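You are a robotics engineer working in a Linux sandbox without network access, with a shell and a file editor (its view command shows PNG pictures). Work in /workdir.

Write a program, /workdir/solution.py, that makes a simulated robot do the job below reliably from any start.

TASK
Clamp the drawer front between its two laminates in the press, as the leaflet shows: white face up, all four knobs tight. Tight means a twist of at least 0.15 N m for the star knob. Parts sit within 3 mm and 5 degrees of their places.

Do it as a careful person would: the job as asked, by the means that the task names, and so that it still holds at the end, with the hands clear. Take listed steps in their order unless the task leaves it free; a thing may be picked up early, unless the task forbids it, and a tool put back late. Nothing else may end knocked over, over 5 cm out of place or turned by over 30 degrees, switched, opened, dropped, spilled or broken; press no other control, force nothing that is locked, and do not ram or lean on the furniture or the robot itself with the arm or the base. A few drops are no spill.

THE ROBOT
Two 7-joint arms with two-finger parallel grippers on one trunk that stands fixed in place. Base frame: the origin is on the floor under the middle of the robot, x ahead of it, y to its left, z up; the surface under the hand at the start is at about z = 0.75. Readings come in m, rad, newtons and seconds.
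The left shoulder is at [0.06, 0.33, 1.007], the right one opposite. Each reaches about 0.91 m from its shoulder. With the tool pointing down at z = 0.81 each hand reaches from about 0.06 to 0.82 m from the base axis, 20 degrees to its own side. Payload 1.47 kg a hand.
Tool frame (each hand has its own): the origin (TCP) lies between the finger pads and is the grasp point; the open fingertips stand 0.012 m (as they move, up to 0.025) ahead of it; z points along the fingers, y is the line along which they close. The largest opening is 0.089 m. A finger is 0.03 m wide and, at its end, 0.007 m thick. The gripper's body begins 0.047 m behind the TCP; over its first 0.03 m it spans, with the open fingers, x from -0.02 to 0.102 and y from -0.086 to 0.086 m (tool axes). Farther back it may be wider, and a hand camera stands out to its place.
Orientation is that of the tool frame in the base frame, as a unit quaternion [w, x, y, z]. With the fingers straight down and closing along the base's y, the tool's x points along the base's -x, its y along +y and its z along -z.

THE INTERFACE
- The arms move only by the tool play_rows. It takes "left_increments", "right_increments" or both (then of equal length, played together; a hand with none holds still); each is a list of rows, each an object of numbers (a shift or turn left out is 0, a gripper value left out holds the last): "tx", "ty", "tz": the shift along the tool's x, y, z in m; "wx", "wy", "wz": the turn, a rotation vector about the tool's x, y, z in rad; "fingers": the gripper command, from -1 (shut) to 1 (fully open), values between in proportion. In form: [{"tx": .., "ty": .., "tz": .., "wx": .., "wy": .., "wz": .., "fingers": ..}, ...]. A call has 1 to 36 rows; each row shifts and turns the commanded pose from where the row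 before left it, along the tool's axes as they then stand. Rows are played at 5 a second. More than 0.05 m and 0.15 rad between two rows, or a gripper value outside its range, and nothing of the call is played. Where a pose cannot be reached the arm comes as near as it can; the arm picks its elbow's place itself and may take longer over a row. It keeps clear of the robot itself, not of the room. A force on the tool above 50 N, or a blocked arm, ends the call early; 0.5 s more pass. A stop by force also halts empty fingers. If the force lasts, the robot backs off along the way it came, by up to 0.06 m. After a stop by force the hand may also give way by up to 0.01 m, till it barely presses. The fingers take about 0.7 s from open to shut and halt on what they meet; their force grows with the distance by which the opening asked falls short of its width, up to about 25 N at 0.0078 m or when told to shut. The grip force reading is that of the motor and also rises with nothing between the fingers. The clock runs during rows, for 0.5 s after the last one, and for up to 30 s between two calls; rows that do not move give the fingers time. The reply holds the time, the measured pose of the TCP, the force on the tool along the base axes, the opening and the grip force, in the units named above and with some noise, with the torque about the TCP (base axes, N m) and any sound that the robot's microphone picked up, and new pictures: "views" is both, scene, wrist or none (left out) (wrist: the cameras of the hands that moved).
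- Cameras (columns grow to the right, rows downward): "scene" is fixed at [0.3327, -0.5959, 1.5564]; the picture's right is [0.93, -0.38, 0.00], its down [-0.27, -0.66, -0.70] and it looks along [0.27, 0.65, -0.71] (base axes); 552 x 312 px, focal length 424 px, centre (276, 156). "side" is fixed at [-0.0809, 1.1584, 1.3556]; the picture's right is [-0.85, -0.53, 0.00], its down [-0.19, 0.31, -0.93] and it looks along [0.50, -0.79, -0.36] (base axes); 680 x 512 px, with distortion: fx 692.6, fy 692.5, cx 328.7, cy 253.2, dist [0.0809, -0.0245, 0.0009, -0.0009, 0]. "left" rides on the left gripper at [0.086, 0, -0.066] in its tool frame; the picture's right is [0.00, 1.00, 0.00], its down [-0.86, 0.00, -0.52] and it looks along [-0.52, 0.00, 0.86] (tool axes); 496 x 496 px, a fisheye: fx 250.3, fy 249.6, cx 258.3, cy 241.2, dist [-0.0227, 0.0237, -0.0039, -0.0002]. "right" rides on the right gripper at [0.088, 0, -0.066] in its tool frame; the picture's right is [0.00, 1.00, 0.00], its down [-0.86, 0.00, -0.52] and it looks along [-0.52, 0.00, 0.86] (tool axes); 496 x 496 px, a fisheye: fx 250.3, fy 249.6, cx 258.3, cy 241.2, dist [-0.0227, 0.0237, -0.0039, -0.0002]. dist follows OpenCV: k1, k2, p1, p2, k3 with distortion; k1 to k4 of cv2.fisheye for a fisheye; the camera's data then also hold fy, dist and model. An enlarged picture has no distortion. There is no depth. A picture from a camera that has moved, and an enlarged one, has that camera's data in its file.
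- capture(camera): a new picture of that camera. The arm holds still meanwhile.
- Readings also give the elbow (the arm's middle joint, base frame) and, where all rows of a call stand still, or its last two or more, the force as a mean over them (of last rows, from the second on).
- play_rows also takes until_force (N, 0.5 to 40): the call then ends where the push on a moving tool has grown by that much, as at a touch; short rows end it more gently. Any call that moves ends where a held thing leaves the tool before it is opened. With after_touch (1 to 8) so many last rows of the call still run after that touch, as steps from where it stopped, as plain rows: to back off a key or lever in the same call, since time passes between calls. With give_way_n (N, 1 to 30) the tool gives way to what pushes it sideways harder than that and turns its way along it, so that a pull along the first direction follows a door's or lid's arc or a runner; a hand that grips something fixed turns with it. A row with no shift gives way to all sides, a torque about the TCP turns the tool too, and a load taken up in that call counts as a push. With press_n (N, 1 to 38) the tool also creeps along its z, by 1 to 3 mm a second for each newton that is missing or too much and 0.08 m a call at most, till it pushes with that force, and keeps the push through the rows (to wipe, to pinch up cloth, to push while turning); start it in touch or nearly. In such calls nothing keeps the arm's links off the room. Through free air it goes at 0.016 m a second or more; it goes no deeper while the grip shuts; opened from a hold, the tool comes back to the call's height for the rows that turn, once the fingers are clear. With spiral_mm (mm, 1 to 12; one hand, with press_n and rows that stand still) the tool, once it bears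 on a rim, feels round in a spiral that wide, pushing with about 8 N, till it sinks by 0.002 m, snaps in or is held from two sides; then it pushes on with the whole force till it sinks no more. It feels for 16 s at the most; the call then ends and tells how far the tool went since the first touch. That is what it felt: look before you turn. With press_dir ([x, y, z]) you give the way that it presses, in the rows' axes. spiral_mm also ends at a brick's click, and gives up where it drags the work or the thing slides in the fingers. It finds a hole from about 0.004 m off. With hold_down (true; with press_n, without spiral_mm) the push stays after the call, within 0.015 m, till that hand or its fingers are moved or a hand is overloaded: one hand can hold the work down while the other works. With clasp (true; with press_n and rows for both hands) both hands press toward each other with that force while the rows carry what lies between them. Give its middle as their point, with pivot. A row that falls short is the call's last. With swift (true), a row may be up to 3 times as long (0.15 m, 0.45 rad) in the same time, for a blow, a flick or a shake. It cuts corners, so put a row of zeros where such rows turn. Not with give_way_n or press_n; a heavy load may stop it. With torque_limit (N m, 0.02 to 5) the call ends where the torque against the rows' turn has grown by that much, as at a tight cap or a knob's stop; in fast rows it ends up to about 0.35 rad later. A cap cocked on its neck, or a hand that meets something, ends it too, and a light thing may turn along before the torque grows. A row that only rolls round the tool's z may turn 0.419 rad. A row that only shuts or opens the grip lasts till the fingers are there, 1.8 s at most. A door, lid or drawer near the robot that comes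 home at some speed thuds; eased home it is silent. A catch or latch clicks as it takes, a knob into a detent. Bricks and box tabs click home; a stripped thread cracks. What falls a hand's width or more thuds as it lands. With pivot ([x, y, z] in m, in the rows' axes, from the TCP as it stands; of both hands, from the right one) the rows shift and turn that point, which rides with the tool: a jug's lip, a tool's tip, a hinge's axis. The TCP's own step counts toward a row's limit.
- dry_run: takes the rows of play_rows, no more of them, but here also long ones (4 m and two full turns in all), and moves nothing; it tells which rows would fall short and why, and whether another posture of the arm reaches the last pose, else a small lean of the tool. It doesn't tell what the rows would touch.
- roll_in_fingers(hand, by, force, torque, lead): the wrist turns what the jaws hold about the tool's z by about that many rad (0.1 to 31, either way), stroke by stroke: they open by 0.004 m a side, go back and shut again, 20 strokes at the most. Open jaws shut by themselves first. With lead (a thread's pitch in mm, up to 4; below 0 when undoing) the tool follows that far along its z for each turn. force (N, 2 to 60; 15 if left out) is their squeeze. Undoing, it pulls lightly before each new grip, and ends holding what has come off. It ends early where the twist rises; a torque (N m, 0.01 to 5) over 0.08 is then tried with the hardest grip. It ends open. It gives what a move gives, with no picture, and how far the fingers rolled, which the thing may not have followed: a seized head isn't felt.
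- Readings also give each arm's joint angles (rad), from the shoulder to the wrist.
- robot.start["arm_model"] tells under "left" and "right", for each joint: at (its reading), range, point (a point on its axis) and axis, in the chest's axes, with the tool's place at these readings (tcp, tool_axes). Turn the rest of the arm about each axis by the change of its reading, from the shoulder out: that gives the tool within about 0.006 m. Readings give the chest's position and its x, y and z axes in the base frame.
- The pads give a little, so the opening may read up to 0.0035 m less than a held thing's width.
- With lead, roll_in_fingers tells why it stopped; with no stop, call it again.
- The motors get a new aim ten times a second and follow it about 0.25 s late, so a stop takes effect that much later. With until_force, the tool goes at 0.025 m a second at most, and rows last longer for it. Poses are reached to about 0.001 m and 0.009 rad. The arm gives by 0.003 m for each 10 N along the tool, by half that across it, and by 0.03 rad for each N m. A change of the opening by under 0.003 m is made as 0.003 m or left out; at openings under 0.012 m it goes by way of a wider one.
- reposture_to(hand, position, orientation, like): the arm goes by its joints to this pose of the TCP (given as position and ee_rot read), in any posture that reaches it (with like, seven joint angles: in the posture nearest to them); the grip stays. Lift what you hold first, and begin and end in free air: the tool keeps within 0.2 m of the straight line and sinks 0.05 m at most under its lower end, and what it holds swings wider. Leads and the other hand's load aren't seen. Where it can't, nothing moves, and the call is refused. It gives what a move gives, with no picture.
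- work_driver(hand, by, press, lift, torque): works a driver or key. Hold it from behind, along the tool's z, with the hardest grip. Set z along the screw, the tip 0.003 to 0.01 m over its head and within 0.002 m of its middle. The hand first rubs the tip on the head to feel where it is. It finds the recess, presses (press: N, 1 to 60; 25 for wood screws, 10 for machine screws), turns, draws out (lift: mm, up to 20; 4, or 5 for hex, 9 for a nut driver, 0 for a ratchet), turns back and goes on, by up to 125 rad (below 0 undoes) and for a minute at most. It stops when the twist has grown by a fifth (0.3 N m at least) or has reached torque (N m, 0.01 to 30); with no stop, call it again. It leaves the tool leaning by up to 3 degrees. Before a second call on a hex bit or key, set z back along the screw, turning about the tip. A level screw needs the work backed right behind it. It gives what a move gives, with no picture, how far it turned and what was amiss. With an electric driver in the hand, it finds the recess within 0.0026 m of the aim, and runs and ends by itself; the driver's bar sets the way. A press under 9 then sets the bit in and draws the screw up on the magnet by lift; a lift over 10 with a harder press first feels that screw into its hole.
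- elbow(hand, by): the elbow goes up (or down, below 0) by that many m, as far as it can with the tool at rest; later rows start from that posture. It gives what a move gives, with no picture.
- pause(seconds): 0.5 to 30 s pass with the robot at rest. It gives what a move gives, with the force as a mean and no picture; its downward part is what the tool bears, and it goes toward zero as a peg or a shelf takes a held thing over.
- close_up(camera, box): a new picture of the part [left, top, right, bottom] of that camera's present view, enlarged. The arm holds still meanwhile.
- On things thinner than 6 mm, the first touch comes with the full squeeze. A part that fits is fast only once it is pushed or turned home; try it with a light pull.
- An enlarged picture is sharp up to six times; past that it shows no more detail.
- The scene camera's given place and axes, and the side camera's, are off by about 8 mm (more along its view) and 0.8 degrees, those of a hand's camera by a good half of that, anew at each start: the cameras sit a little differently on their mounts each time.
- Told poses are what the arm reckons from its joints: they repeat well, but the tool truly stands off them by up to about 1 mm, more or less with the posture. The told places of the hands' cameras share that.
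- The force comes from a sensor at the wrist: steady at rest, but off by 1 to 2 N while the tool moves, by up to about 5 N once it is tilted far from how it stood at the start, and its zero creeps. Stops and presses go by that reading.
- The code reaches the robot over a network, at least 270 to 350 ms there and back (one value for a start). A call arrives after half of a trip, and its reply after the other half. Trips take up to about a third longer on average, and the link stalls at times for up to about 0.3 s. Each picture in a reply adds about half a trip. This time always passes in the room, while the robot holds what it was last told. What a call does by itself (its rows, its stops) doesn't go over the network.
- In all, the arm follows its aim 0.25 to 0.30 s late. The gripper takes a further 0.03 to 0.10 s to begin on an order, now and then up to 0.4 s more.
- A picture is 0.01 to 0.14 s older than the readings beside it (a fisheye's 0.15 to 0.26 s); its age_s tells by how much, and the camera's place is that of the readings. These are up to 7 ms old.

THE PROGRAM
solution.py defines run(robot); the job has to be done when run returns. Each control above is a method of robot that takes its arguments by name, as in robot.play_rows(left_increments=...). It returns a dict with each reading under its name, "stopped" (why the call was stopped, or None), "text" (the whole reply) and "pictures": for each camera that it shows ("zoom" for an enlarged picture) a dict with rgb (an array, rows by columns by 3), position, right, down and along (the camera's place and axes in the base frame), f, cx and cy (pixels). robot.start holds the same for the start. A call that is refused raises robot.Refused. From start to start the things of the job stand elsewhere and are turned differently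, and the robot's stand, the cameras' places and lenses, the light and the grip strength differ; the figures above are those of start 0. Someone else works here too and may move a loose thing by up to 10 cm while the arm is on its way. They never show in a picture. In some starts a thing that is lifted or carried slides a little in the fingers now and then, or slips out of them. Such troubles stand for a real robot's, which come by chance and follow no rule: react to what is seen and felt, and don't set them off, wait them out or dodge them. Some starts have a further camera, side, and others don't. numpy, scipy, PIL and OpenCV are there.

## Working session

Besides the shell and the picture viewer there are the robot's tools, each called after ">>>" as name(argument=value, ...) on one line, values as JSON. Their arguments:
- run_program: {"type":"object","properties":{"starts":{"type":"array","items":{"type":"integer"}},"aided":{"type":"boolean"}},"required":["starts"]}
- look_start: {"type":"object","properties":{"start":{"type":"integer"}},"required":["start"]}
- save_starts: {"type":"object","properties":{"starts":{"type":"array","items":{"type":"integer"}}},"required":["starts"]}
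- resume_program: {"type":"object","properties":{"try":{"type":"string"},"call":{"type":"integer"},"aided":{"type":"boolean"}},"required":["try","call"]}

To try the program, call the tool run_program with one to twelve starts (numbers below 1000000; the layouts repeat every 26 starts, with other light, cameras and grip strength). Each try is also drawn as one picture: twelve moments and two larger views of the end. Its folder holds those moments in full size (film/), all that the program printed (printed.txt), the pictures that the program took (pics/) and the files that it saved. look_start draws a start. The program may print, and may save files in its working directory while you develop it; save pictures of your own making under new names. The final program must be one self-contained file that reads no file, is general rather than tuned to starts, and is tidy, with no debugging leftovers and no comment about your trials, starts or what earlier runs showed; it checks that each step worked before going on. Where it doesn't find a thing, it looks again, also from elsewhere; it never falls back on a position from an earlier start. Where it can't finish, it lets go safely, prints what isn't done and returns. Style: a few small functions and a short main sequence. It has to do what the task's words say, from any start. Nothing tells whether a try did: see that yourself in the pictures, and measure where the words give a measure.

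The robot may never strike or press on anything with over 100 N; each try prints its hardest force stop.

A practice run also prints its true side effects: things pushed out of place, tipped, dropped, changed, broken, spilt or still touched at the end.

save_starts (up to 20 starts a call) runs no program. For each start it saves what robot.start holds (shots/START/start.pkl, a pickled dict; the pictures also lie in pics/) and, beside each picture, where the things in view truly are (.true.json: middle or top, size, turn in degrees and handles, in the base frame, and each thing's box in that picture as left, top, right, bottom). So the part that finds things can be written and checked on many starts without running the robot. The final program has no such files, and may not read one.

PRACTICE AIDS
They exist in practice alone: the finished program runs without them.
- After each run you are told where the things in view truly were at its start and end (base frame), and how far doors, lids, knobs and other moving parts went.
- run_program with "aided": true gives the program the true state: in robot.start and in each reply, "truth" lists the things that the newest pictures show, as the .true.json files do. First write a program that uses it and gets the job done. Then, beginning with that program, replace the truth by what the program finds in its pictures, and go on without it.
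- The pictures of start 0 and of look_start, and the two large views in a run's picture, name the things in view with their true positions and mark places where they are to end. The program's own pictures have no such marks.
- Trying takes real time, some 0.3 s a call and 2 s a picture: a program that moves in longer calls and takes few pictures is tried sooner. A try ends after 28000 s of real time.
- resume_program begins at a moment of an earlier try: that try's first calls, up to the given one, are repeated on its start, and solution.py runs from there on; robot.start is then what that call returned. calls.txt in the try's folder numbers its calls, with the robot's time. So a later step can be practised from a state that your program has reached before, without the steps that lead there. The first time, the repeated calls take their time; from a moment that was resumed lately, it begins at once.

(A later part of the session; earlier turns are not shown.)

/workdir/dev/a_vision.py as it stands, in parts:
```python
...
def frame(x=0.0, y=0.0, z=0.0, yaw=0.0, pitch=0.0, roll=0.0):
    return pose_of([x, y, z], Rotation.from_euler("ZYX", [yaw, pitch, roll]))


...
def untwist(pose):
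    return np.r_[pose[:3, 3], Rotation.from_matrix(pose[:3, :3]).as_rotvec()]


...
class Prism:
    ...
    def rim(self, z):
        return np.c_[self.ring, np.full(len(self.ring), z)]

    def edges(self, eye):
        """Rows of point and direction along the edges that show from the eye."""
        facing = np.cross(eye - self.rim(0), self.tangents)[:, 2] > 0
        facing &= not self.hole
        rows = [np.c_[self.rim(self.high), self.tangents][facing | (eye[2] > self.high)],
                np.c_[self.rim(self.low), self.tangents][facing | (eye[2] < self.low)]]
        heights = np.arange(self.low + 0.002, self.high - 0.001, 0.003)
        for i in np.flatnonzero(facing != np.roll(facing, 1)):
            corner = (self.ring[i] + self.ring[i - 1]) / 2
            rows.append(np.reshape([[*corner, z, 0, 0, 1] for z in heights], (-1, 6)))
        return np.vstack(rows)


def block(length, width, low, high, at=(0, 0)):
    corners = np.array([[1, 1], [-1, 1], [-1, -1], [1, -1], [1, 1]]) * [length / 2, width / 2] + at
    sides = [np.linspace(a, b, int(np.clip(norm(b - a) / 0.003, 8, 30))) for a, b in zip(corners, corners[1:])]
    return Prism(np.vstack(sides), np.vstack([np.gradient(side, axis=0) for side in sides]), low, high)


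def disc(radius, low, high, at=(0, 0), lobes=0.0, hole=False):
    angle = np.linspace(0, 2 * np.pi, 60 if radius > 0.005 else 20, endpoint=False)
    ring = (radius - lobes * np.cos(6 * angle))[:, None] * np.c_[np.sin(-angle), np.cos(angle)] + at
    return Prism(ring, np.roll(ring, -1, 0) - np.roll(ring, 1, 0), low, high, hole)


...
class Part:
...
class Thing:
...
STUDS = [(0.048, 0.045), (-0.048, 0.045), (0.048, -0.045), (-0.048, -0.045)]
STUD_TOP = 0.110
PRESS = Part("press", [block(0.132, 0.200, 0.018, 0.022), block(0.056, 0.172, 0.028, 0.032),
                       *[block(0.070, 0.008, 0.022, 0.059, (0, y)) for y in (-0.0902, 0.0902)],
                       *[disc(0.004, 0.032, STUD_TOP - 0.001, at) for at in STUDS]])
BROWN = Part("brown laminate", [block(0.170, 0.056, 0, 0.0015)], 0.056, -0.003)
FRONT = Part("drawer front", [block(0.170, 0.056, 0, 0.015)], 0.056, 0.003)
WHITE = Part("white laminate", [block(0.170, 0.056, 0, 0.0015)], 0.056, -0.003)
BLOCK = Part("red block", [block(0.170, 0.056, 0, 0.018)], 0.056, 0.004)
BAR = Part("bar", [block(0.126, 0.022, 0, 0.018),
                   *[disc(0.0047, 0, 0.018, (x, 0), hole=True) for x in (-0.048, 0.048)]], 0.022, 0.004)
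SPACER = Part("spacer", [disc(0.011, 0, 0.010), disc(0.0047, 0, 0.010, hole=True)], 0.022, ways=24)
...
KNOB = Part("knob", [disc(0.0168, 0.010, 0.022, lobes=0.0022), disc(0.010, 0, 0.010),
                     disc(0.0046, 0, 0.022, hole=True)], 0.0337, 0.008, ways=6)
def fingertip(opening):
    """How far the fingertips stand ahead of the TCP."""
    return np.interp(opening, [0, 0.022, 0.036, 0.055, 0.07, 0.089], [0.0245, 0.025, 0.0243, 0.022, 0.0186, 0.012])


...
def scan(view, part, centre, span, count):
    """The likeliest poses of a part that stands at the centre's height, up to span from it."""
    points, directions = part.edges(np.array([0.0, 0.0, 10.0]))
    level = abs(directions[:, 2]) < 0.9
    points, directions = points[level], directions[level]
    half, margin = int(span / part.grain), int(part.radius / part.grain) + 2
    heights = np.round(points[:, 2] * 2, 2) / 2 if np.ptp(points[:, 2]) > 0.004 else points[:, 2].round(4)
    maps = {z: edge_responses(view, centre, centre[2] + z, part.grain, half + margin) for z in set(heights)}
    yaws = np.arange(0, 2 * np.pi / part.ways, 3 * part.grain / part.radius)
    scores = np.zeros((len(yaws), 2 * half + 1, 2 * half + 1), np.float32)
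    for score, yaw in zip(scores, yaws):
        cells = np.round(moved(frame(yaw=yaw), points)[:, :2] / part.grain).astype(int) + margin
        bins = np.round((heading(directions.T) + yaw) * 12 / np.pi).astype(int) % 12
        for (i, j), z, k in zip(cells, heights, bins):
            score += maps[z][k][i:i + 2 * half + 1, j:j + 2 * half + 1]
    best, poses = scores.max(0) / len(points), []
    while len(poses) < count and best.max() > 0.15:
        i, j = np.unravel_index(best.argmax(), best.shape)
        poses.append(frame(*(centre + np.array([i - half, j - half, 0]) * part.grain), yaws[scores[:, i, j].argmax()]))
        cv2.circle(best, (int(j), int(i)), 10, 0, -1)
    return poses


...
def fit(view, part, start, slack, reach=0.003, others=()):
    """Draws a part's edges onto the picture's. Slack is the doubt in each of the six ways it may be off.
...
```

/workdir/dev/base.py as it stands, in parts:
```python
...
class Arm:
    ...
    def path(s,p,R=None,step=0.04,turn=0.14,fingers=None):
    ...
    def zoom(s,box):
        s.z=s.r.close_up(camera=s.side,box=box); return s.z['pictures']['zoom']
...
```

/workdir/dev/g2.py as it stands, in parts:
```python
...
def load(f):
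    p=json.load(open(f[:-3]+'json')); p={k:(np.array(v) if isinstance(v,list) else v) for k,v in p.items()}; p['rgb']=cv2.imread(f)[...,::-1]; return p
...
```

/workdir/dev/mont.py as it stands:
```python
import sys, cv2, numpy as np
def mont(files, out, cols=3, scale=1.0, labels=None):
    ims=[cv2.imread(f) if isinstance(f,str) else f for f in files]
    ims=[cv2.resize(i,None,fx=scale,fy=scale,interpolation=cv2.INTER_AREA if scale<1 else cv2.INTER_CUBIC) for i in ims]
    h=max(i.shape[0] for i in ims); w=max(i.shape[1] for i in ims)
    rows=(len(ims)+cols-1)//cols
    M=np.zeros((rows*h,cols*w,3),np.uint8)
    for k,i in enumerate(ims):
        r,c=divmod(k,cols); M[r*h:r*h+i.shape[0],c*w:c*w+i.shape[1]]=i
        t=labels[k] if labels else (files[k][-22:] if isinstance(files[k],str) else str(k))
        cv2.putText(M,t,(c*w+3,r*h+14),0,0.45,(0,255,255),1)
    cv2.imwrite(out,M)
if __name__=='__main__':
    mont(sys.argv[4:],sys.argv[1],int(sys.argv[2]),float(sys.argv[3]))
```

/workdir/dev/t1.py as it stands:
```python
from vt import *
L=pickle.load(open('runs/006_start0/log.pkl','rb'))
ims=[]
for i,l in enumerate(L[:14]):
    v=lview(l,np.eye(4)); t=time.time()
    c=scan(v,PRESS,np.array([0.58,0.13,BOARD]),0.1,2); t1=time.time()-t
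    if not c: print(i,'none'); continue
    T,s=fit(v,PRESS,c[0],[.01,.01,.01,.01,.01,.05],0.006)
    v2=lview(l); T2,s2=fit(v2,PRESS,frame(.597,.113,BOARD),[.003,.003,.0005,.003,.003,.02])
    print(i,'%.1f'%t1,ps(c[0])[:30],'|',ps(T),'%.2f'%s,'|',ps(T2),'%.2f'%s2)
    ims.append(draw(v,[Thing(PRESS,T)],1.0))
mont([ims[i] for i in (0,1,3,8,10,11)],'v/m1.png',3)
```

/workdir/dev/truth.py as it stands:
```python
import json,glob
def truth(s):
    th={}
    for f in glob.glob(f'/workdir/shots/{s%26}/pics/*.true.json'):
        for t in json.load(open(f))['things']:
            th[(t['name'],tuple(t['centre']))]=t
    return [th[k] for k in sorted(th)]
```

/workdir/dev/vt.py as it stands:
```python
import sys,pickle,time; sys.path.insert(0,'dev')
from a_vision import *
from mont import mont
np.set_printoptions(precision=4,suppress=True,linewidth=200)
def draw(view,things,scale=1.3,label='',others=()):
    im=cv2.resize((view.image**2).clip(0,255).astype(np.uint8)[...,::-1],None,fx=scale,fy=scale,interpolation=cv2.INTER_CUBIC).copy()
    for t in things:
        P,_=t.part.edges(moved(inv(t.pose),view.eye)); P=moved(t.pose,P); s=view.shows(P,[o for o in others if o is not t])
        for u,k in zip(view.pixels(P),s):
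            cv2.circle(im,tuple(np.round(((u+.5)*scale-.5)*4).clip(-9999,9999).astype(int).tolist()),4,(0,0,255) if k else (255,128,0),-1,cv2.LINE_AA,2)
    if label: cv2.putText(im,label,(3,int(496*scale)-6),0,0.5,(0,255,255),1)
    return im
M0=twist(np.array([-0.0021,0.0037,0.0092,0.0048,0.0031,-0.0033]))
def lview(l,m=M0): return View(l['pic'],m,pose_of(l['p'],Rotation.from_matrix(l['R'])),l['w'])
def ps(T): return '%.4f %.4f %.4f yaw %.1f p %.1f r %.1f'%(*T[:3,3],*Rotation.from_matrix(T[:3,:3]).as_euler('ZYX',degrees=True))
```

View /workdir/v/m1.png

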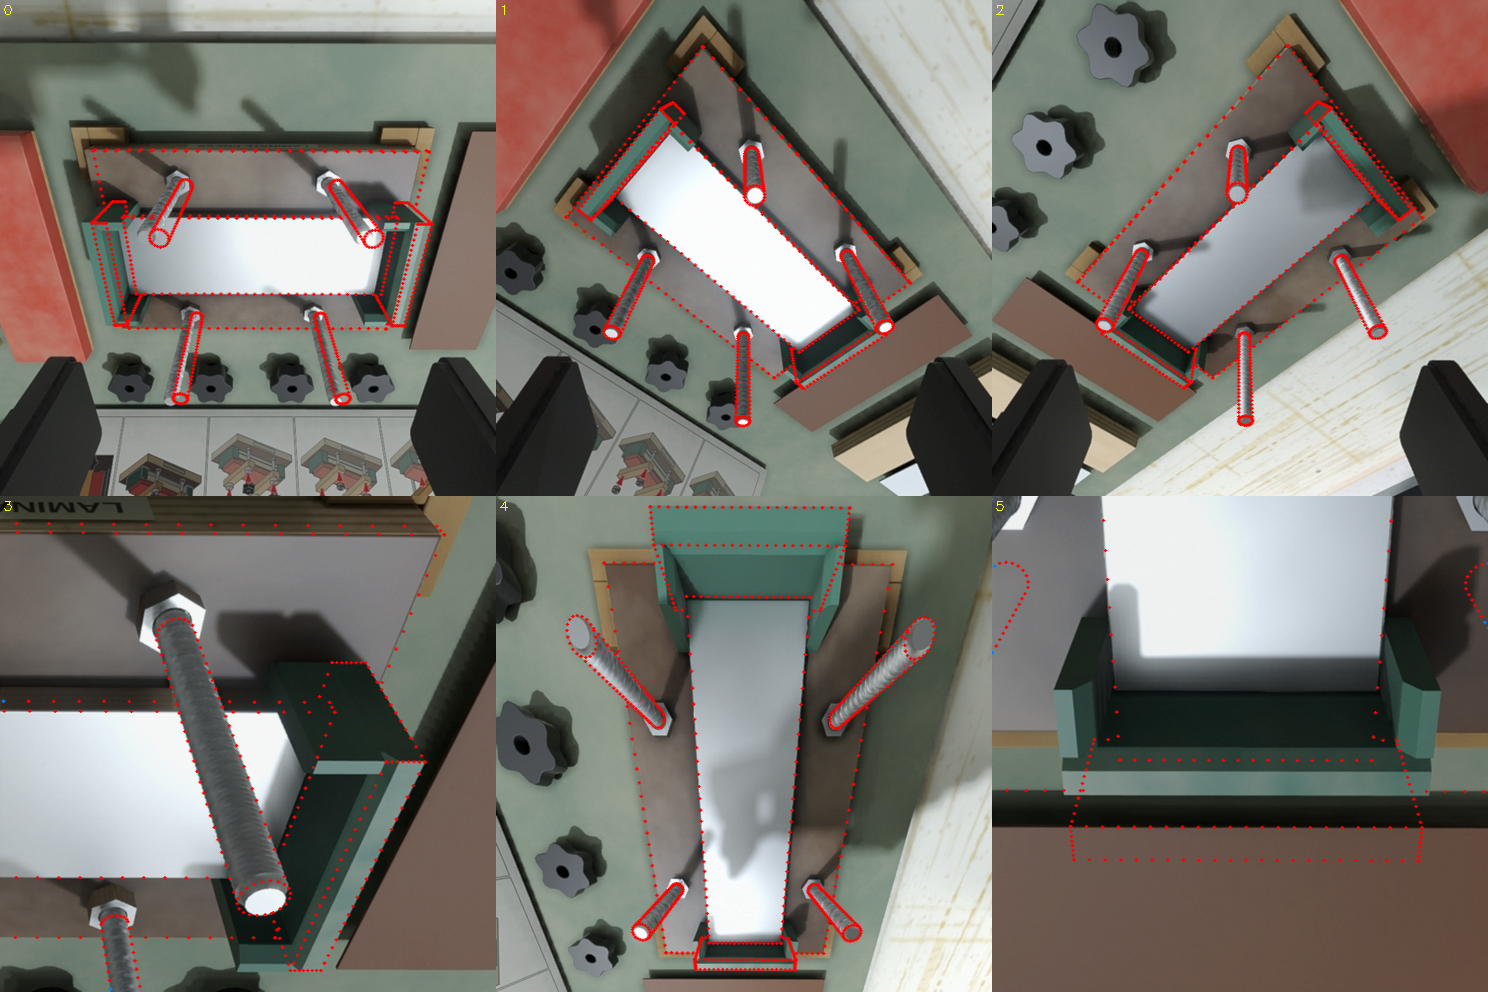

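```bash
cd /workdir; python3 - <<'E'
import re
s=open('dev/a_vision.py').read()
s=s.replace('''PRESS = Part("press", [block(0.132, 0.200, 0.018, 0.022), block(0.056, 0.172, 0.028, 0.032),
                       *[block(0.070, 0.008, 0.022, 0.059, (0, y)) for y in (-0.0902, 0.0902)],
                       *[disc(0.004, 0.032, STUD_TOP - 0.001, at) for at in STUDS]])''','''PRESS = Part("press", [block(0.132, 0.200, 0.022, 0.022), block(0.056, 0.172, 0.032, 0.032),
                       *[block(0.070, 0.0052, 0.059, 0.059, (0, y)) for y in (-0.0916, 0.0916)],
                       *[disc(0.004, 0.030, STUD_TOP - 0.001, at) for at in STUDS]])''')
s=s.replace('''[facing | (eye[2] > self.high)],
                np.c_[self.rim(self.low), self.tangents][facing | (eye[2] < self.low)]]
''','''[facing | (eye[2] > self.high)],
                np.c_[self.rim(self.low), self.tangents][(facing | (eye[2] < self.low)) & (self.low < self.high)]]
''')
s=s.replace('''    heights = np.round(points[:, 2] * 2, 2) / 2 if np.ptp(points[:, 2]) > 0.004 else points[:, 2].round(4)
''','''    heights = np.round(points[:, 2] / 0.002) * 0.002
''')
open('dev/a_vision.py','w').write(s)
E
cat > dev/t2.py <<'E'
from vt import *
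for r in ('007','008','009'):
    L=pickle.load(open(f'runs/{r}_start0/log.pkl','rb'))
    print(r,[(i,l['side'][0],l['tag'],l['w']) for i,l in enumerate(L)])
    mont([l['pic']['rgb'][...,::-1] for l in L],f'v/l{r}.png',6,0.5)
E
python3 dev/t2.py; python3 dev/t1.py | cut -c40-
```

```text
007 [(0, 'l', 'brown backing laminate', 0.0708), (1, 'l', 'brown backing laminate', 0.056), (2, 'l', 'brown backing laminate', 0.056), (3, 'l', 'brown backing laminate', 0.056), (4, 'l', 'brown backing laminate', 0.066), (5, 'l', 'plywood drawer front', 0.0708), (6, 'l', 'plywood drawer front', 0.056), (7, 'l', 'plywood drawer front', 0.056), (8, 'l', 'plywood drawer front', 0.056), (9, 'l', 'plywood drawer front', 0.0664), (10, 'l', 'white face laminate', 0.0712), (11, 'l', 'white face laminate', 0.056), (12, 'l', 'white face laminate', 0.056), (13, 'l', 'white face laminate', 0.056), (14, 'l', 'white face laminate', 0.0656), (15, 'l', 'red pressing block', 0.0708), (16, 'l', 'red pressing block', 0.056), (17, 'l', 'red pressing block', 0.056), (18, 'l', 'red pressing block', 0.056), (19, 'l', 'red pressing block', 0.0664), (20, 'l', 'bar', 0.0444), (21, 'l', 'bar', 0.0), (22, 'l', 'bar', 0.034)]
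008 [(0, 'r', 'bar', 0.0448), (1, 'r', 'bar', 0.022), (2, 'r', 'bar', 0.034), (3, 'r', 'spacer', 0.04), (4, 'r', 'spacer', 0.0), (5, 'r', 'spacer', 0.034), (6, 'l', 'knob', 0.0532), (7, 'l', 'knob', 0.038), (8, 'l', 'knob', 0.038), (9, 'l', 'knob', 0.038), (10, 'l', 'knob', 0.0568), (11, 'l', 'knob', 0.0568), (12, 'l', 'knob', 0.0568), (13, 'l', 'knob', 0.056), (14, 'l', 'knob', 0.0552)]
009 [(0, 'r', 'bar', 0.022), (1, 'r', 'bar', 0.034), (2, 'r', 'spacer', 0.0212), (3, 'r', 'spacer', 0.0335), (4, 'l', 'knob', 0.0376), (5, 'l', 'knob', 0.0496), (6, 'l', 'knob', 0.0564), (7, 'l', 'knob', 0.056), (8, 'l', 'knob', 0.0552)]
0.5892 0.1165 0.7746 yaw -0.0 p -0.3 r -0.0 0.72 | 0.5959 0.1151 0.7680 yaw 0.2 p -0.0 r -0.0 0.72
0.5904 0.1113 0.7745 yaw -0.2 p -0.1 r 0.0 0.77 | 0.5962 0.1152 0.7680 yaw 0.1 p -0.0 r -0.0 0.77
0.5944 0.1078 0.7709 yaw -0.2 p -0.0 r -0.3 0.68 | 0.5958 0.1151 0.7680 yaw 0.1 p -0.0 r -0.0 0.84
0.5998 0.1099 0.7736 yaw -0.0 p 0.1 r 0.1 0.81 | 0.5962 0.1155 0.7677 yaw 0.2 p -0.0 r -0.0 0.82
0.6031 0.1135 0.7743 yaw -0.2 p 0.1 r -0.2 0.74 | 0.5963 0.1150 0.7679 yaw -0.1 p -0.0 r -0.1 0.73
0.6018 0.1186 0.7738 yaw -0.1 p -0.0 r -0.3 0.79 | 0.5960 0.1150 0.7678 yaw 0.1 p -0.0 r -0.0 0.76
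0.5972 0.1222 0.7739 yaw -0.2 p -0.0 r -0.2 0.82 | 0.5958 0.1155 0.7679 yaw 0.0 p -0.0 r -0.0 0.79
0.5876 0.1165 0.7726 yaw 0.0 p -0.2 r -0.1 0.68 | 0.5960 0.1151 0.7681 yaw 0.3 p -0.0 r -0.0 0.68
0.5882 0.1167 0.7723 yaw 179.9 p 0.2 r 0.1 0.75 | 0.5961 0.1152 0.7681 yaw 0.2 p -0.0 r -0.0 0.78
0.5875 0.1163 0.7731 yaw 179.9 p 0.2 r 0.2 0.72 | 0.5962 0.1153 0.7681 yaw 0.2 p -0.0 r -0.0 0.74
 0.5939 0.1083 0.7727 yaw 179.8 p 0.1 r -0.2 0.80 | 0.5958 0.1153 0.7676 yaw 0.1 p -0.0 r 0.0 0.76
 0.5938 0.1211 0.7738 yaw 179.9 p 0.0 r 0.1 0.38 | 0.5958 0.1153 0.7680 yaw 0.2 p -0.0 r -0.0 0.80
 0.5935 0.1057 0.7696 yaw -0.2 p 0.0 r 0.2 0.78 | 0.5955 0.1145 0.7676 yaw 0.1 p -0.0 r -0.1 0.77
 0.5938 0.1014 0.7705 yaw -0.1 p -0.0 r -0.2 0.70 | 0.5957 0.1150 0.7681 yaw 0.1 p -0.0 r -0.0 0.81
```

View /workdir/v/l007.png

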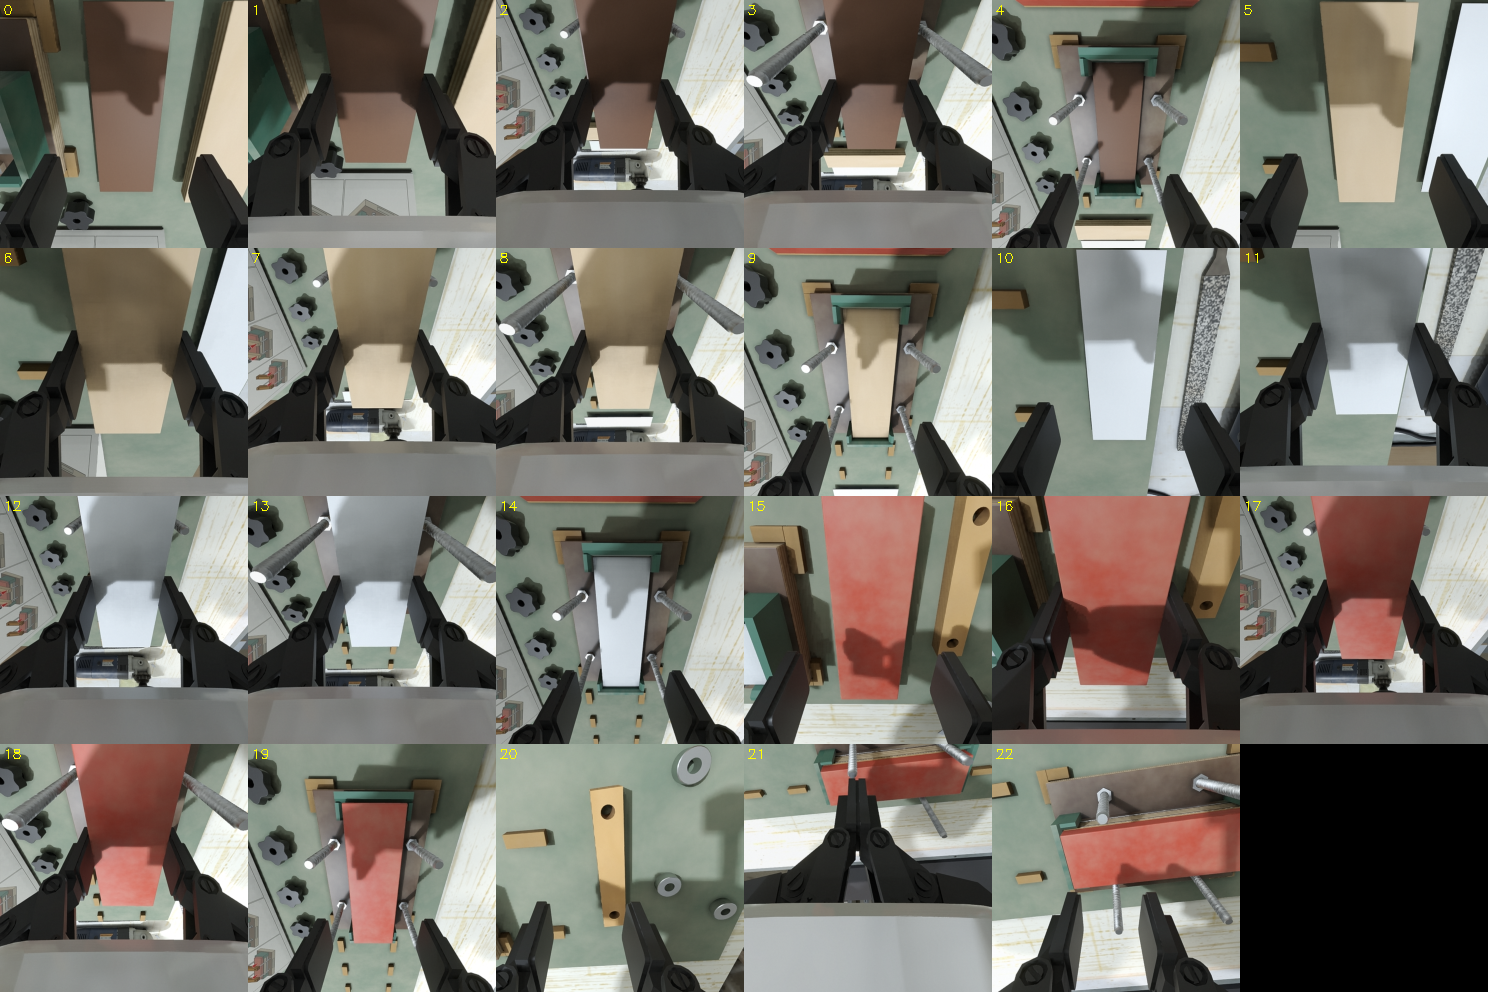

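View /workdir/v/l009.png

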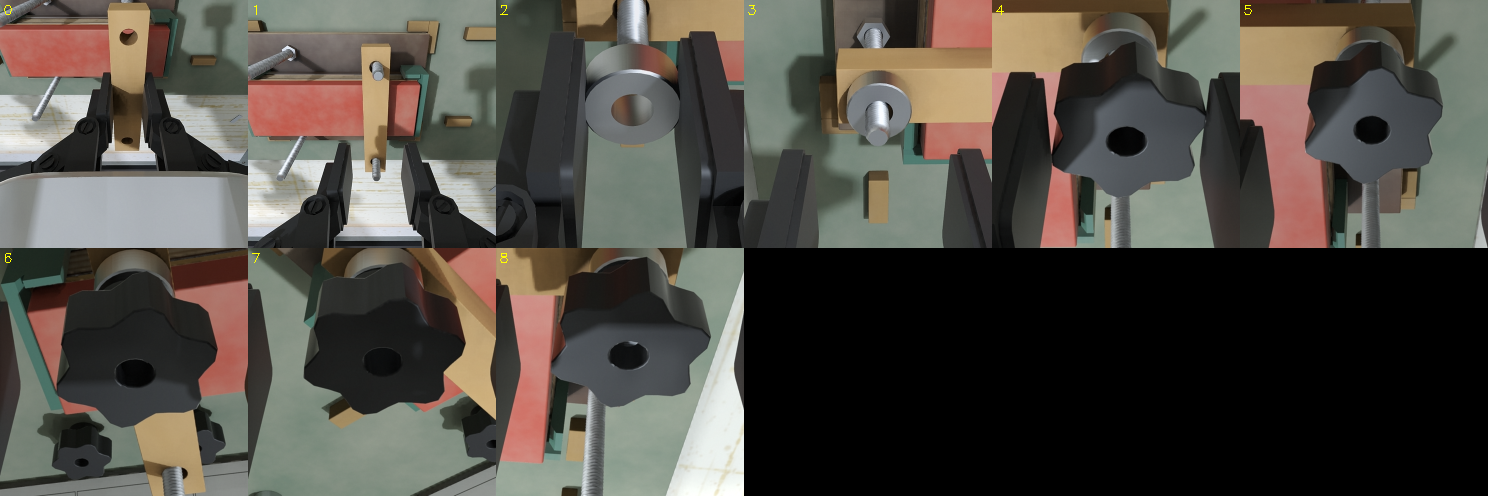

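```bash
cd /workdir; cat > dev/t2.py <<'E'
from vt import *
L={r:pickle.load(open(f'runs/{r}_start0/log.pkl','rb')) for r in ('007','008','009')}
ims=[]
def det(v,part,c,span=0.03):
    best=[fit(v,part,T,[.005,.005,.003,.01,.01,.2],0.002) for T in scan(v,part,np.array(c),span,3)]
    best.sort(key=lambda b:-b[1]); print(part.name,[ '%.2f'%b[1] for b in best],ps(best[0][0]) if best else None)
    ims.append(draw(v,[Thing(part,b[0]) for b in best[:1]],1.0))
def held(v,part,tips):
    T0=v.tool@frame(z=fingertip(part.width)+tips,roll=np.pi)
    best=[fit(v,part,T0@frame(yaw=y),[.004,.0005,.003,.01,.1,.3 if part is KNOB else .01],0.003) for y in ([0,.35,.7] if part is KNOB else [0])]
    T,s=max(best,key=lambda b:b[1]); print('held',part.name,'%.2f'%s,untwist(inv(T0)@T)*[1e3,1e3,1e3,57,57,57]); ims.append(draw(v,[Thing(part,T)],1.0))
det(lview(L['007'][0]),BROWN,[.6,.27,.778]); det(lview(L['007'][5]),FRONT,[.6,.36,.778]); det(lview(L['007'][10]),WHITE,[.6,.44,.778]); det(lview(L['007'][15]),BLOCK,[.6,-.04,.778])
det(lview(L['007'][20]),BAR,[.63,-.11,.768]);det(lview(L['007'][20]),SPACER,[.6,-.17,.768]); det(lview(L['008'][6]),KNOB,[.72,.22,.768])
held(lview(L['007'][2]),BROWN,-.003);held(lview(L['007'][7]),FRONT,.003)
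held(lview(L['008'][7]),KNOB,.008);held(lview(L['009'][4]),KNOB,.015);held(lview(L['009'][2]),SPACER,.0015)
mont(ims,'v/m1.png',4,0.8)
E
python3 dev/t2.py
```

```text
brown laminate ['1.00', '0.75', '0.52'] 0.6061 0.2754 0.7787 yaw 0.2 p -0.1 r 0.1
drawer front ['0.99', '0.74', '0.43'] 0.6061 0.3615 0.7785 yaw 0.2 p -0.3 r 0.0
white laminate ['1.00', '0.76', '0.49'] 0.6059 0.4476 0.7789 yaw 0.2 p -0.2 r 0.0
red block ['0.79', '0.76', '0.50'] 0.5995 -0.0454 0.7783 yaw 0.2 p -0.0 r -0.0
bar ['0.99', '0.55', '0.52'] 0.6315 -0.1145 0.7686 yaw 3.1 p 0.0 r -0.2
spacer ['0.79', '0.33', '0.21'] 0.6058 -0.1702 0.7674 yaw -0.2 p 0.0 r -0.1
knob ['0.97', '0.27', '0.24'] 0.7268 0.2205 0.7682 yaw 30.3 p 0.1 r -0.0
held brown laminate 0.97 [-0.9868  0.2627 -0.2959  0.0295  0.2881  0.1078]
held drawer front 0.98 [-3.5017  0.0991 -0.1242  0.1176  0.4856  0.0864]
held knob 0.91 [-0.4911  0.012   0.3532  0.0608 -0.7311 29.584 ]
held knob 0.85 [-0.3203 -0.216  -0.0911  0.0963 -0.3814 -6.0652]
held spacer 0.30 [-1.907  -0.173  -0.1346  0.0231  5.3492 -0.    ]
```

View /workdir/v/m1.png

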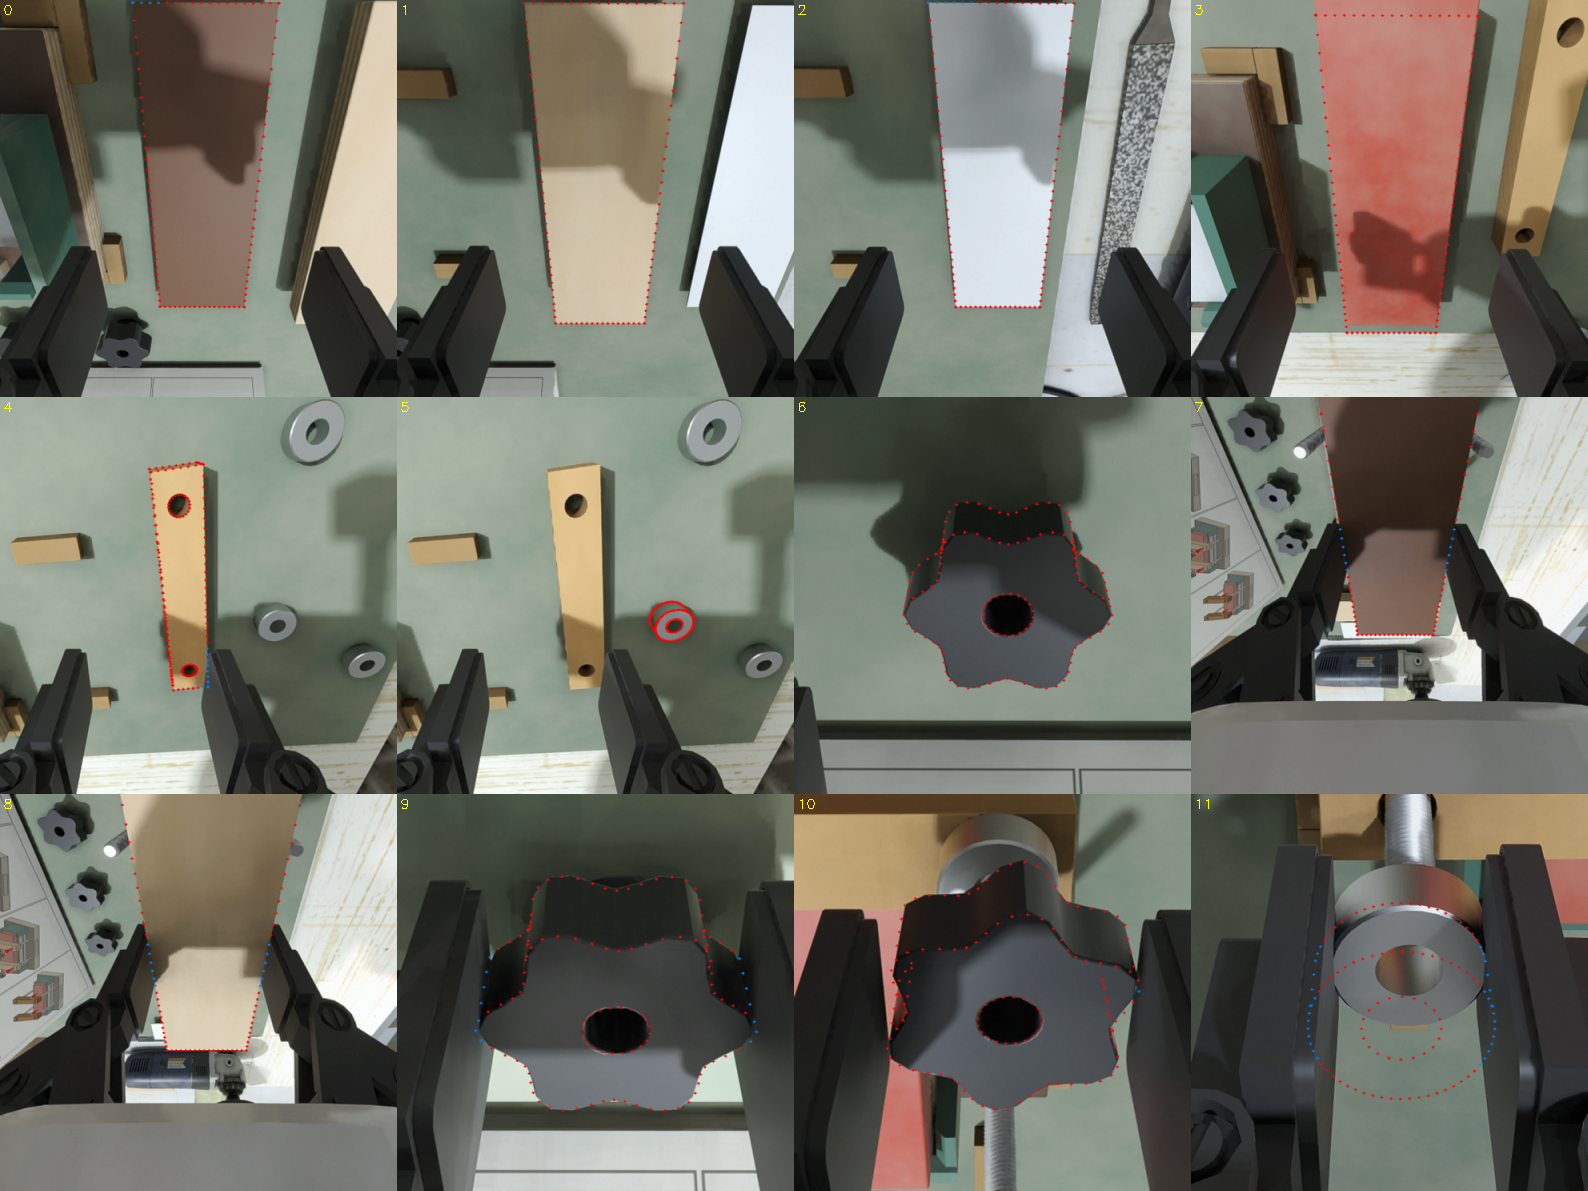

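```bash
cd /workdir; grep -n close_up runs/004_start0/calls.txt runs/007_start0/calls.txt | head -14; python3 - <<'E'
import json,glob,cv2
for f in sorted(glob.glob('runs/004_start0/pics/*zoom.json'))+sorted(glob.glob('runs/007_start0/pics/*zoom.json'))[:6]:
    j=json.load(open(f)); print(f[-13:],cv2.imread(f[:-4]+'png').shape,{k:j[k] for k in j if k not in('right','down','along')})
print(j)
print(open('runs/004_start0/pics/002_left.json').read())
E
tail -5 runs/009_start0/calls.txt
```

```text
runs/004_start0/calls.txt:3:3 2.6 s close_up
runs/004_start0/calls.txt:6:6 5.5 s close_up
runs/004_start0/calls.txt:9:9 9.8 s close_up
runs/004_start0/calls.txt:13:13 17.1 s close_up
runs/004_start0/calls.txt:16:16 20.5 s close_up
runs/004_start0/calls.txt:19:19 23.5 s close_up
runs/007_start0/calls.txt:4:4 6.4 s close_up
runs/007_start0/calls.txt:8:8 14.0 s close_up
runs/007_start0/calls.txt:11:11 19.9 s close_up
runs/007_start0/calls.txt:13:13 22.0 s close_up
runs/007_start0/calls.txt:17:17 28.9 s close_up
runs/007_start0/calls.txt:20:20 34.7 s close_up
runs/007_start0/calls.txt:24:24 42.1 s close_up
runs/007_start0/calls.txt:27:27 48.0 s close_up
003_zoom.json (496, 496, 3) {'position': [0.5142, 0.1146, 1.0455], 'f': 467.3, 'cx': 248.6, 'cy': 454.6, 'age_s': 0.23}
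007_zoom.json (496, 496, 3) {'position': [0.5734, 0.1144, 1.0176], 'f': 230.5, 'cx': 248.5, 'cy': 401.9, 'age_s': 0.247}
010_zoom.json (496, 496, 3) {'position': [0.6003, 0.0295, 1.0164], 'f': 230.5, 'cx': 248.5, 'cy': 401.9, 'age_s': 0.235}
015_zoom.json (496, 496, 3) {'position': [0.4644, 0.3308, 0.936], 'f': 299.8, 'cx': 248.4, 'cy': 228.4, 'age_s': 0.232}
019_zoom.json (496, 496, 3) {'position': [0.5731, -0.1687, 0.9661], 'f': 230.5, 'cx': 248.5, 'cy': 401.9, 'age_s': 0.257}
022_zoom.json (496, 496, 3) {'position': [0.413, -0.07, 0.8965], 'f': 254.9, 'cx': 248.5, 'cy': 131.1, 'age_s': 0.247}
005_zoom.json (496, 496, 3) {'position': [0.5184, 0.2747, 0.926], 'f': 383.4, 'cx': 248.3, 'cy': 251.9, 'age_s': 0.229}
010_zoom.json (496, 496, 3) {'position': [0.5186, 0.275, 0.883], 'f': 324.3, 'cx': 251.2, 'cy': 106.8, 'age_s': 0.229}
014_zoom.json (496, 496, 3) {'position': [0.5949, 0.0296, 0.9853], 'f': 252.7, 'cx': 252.1, 'cy': 126.9, 'age_s': 0.235}
016_zoom.json (496, 496, 3) {'position': [0.5948, 0.0292, 0.9259], 'f': 252.9, 'cx': 251.2, 'cy': 127.4, 'age_s': 0.256}
021_zoom.json (496, 496, 3) {'position': [0.5947, 0.0296, 0.9869], 'f': 283.5, 'cx': 251.2, 'cy': 308.7, 'age_s': 0.24}
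025_zoom.json (496, 496, 3) {'position': [0.5183, 0.3608, 0.9273], 'f': 383.0, 'cx': 249.7, 'cy': 251.6, 'age_s': 0.25}
{'position': [0.5183, 0.3608, 0.9273], 'right': [-0.0017, 1.0, 0.0004], 'down': [0.8579, 0.0013, 0.5138], 'along': [0.5138, 0.0012, -0.8579], 'f': 383.0, 'cx': 249.7, 'cy': 251.6, 'age_s': 0.25}
{"position": [0.5142, 0.1145, 1.0455], "right": [-0.0011, 1.0, -0.0], "down": [0.8559, 0.001, 0.5172], "along": [0.5172, 0.0005, -0.8559], "f": 250.3, "cx": 258.3, "cy": 241.2, "fy": 249.6, "dist": [-0.0227, 0.0237, -0.0039, -0.0002], "model": "fisheye", "age_s": 0.248}
149 323.2 s close_up
150 384.5 s roll_in_fingers
151 384.8 s close_up
152 441.6 s roll_in_fingers
153 442.0 s close_up
```

```bash
cd /workdir; python3 - <<'E'
import pickle,numpy as np
for s in (0,5,11,17):
    d=pickle.load(open(f'shots/{s}/start.pkl','rb'))
    if s==0: print([k for k in d])
    print(d['chest position'],d['chest axes'],d['left_position'],d['right_position'],{k:v for k,v in d['pictures']['right'].items() if k in('f','cx','cy','fy')}, d['pictures']['right']['rgb'].shape)
E
grep -n "out of reach" -r runs/*/printed.txt | head -3 | cut -c1-400; grep -n "REP" runs/009_start0/printed.txt | cut -c1-300; python3 - <<'E'
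import sys; sys.path.insert(0,'/workdir/dev')
from truth import truth
for s in (6,8,17,21):
    for t in truth(s):
        if t['name']=='steel spacer' and 60<t['tilt']<120: print(s,t)
E
```

```text
['stopped', 'text', 't', 'left_position', 'left_ee_rot', 'left_force', 'left_ft_torque', 'left_width', 'left_grasp_force', 'left_joint angles', 'left_elbow', 'right_position', 'right_ee_rot', 'right_force', 'right_ft_torque', 'right_width', 'right_grasp_force', 'right_joint angles', 'right_elbow', 'chest position', 'chest axes', 'pictures', 'arm_model']
[-0.0001, -0.0001, 1.007] [[1.0, -0.0002, 0.0], [0.0002, 1.0, 0.0], [0.0, 0.0, 1.0]] [0.4522, 0.2094, 1.035] [0.4117, -0.2121, 1.0191] {'f': 250.3, 'cx': 258.3, 'cy': 241.2, 'fy': 249.6} (496, 496, 3)
[-0.0001, -0.0, 1.0068] [[1.0, -0.0002, 0.0], [0.0002, 1.0, 0.0], [0.0, 0.0, 1.0]] [0.3667, 0.1374, 1.1078] [0.4154, -0.2028, 1.0499] {'f': 250.3, 'cx': 258.3, 'cy': 241.2, 'fy': 249.6} (496, 496, 3)
[0.0, 0.0001, 1.0069] [[1.0, 0.0, 0.0], [0.0, 1.0, 0.0], [0.0, 0.0, 1.0]] [0.3975, 0.237, 1.0701] [0.3895, -0.5578, 1.0754] {'f': 250.3, 'cx': 258.3, 'cy': 241.2, 'fy': 249.6} (496, 496, 3)
[-0.0001, 0.0001, 1.0071] [[1.0, -0.0002, 0.0], [0.0002, 1.0, 0.0], [0.0, 0.0, 1.0]] [0.3791, 0.0973, 1.0644] [0.4222, -0.2652, 1.051] {'f': 250.3, 'cx': 258.3, 'cy': 241.2, 'fy': 249.6} (496, 496, 3)
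runs/007_start0/printed.txt:70:left go [ 0.63  -0.114  0.92 ] err [-5.1 20.9 -0.5] rot [-0.004  0.002  0.132] q7 0.618 F [ 0.1 -0.3  0. ] w 0.0444  {'left hand out of reach, approached as far as the arm can': 'row 12 (row 12: the arm is stretched; short by 0.021 m and 0.14 rad)'}
runs/008_start0/printed.txt:9:right go [0.595 0.07  0.92 ] err [  7.8 -41.8  -0.3] rot [-0.006 -0.004 -0.006] q7 -2.079 F [-0.1  0.5 -0.2] w 0.022  {'right hand out of reach, approached as far as the arm can': 'row 4 (row 4: joint 1 at its end (1 is at the shoulder); short by 0.006 m and 0.0 rad)'}
runs/008_start0/printed.txt:15:right go [0.595 0.07  0.93 ] err [  8.  -42.9  -5.3] rot [ 0.    -0.002 -0.006] q7 -2.086 F [0.5 0.6 0.1] w 0.034  {'right hand out of reach, approached as far as the arm can': 'row 2 (row 2: joint 1 at its end (1 is at the shoulder); short by 0.006 m and 0.0 rad)'}
1:REP [0.5008 0.349  0.9799] [-0.04  -0.099 -0.003  2.114 -0.002  1.131 -1.614] 111.7 {}
2:REP [ 0.55   -0.1997  0.9799] [ 0.464  0.119 -0.216  1.864  0.033  1.162 -1.337] 114.2 {}
6 {'name': 'steel spacer', 'centre': [0.739, -0.273, 0.76], 'size': [0.022, 0.022, 0.01], 'yaw': -9.0, 'tilt': 90, 'foot_top_z': [0.746, 0.775], 'box': [87, 290, 95, 300]}
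8 {'name': 'steel spacer', 'centre': [0.572, -0.276, 0.76], 'size': [0.022, 0.022, 0.01], 'yaw': 178.0, 'tilt': 90, 'foot_top_z': [0.746, 0.775], 'box': [52, 243, 61, 254]}
8 {'name': 'steel spacer', 'centre': [0.654, -0.274, 0.76], 'size': [0.022, 0.022, 0.01], 'yaw': -11.0, 'tilt': 90, 'foot_top_z': [0.746, 0.775], 'box': [67, 275, 75, 286]}
17 {'name': 'steel spacer', 'centre': [0.46, -0.278, 0.76], 'size': [0.022, 0.022, 0.01], 'yaw': -73.0, 'tilt': 90, 'foot_top_z': [0.746, 0.775], 'box': [66, 210, 77, 220]}
21 {'name': 'steel spacer', 'centre': [0.656, -0.221, 0.76], 'size': [0.022, 0.022, 0.01], 'yaw': -9.0, 'tilt': 90, 'foot_top_z': [0.746, 0.775], 'box': [109, 278, 115, 288]}
```

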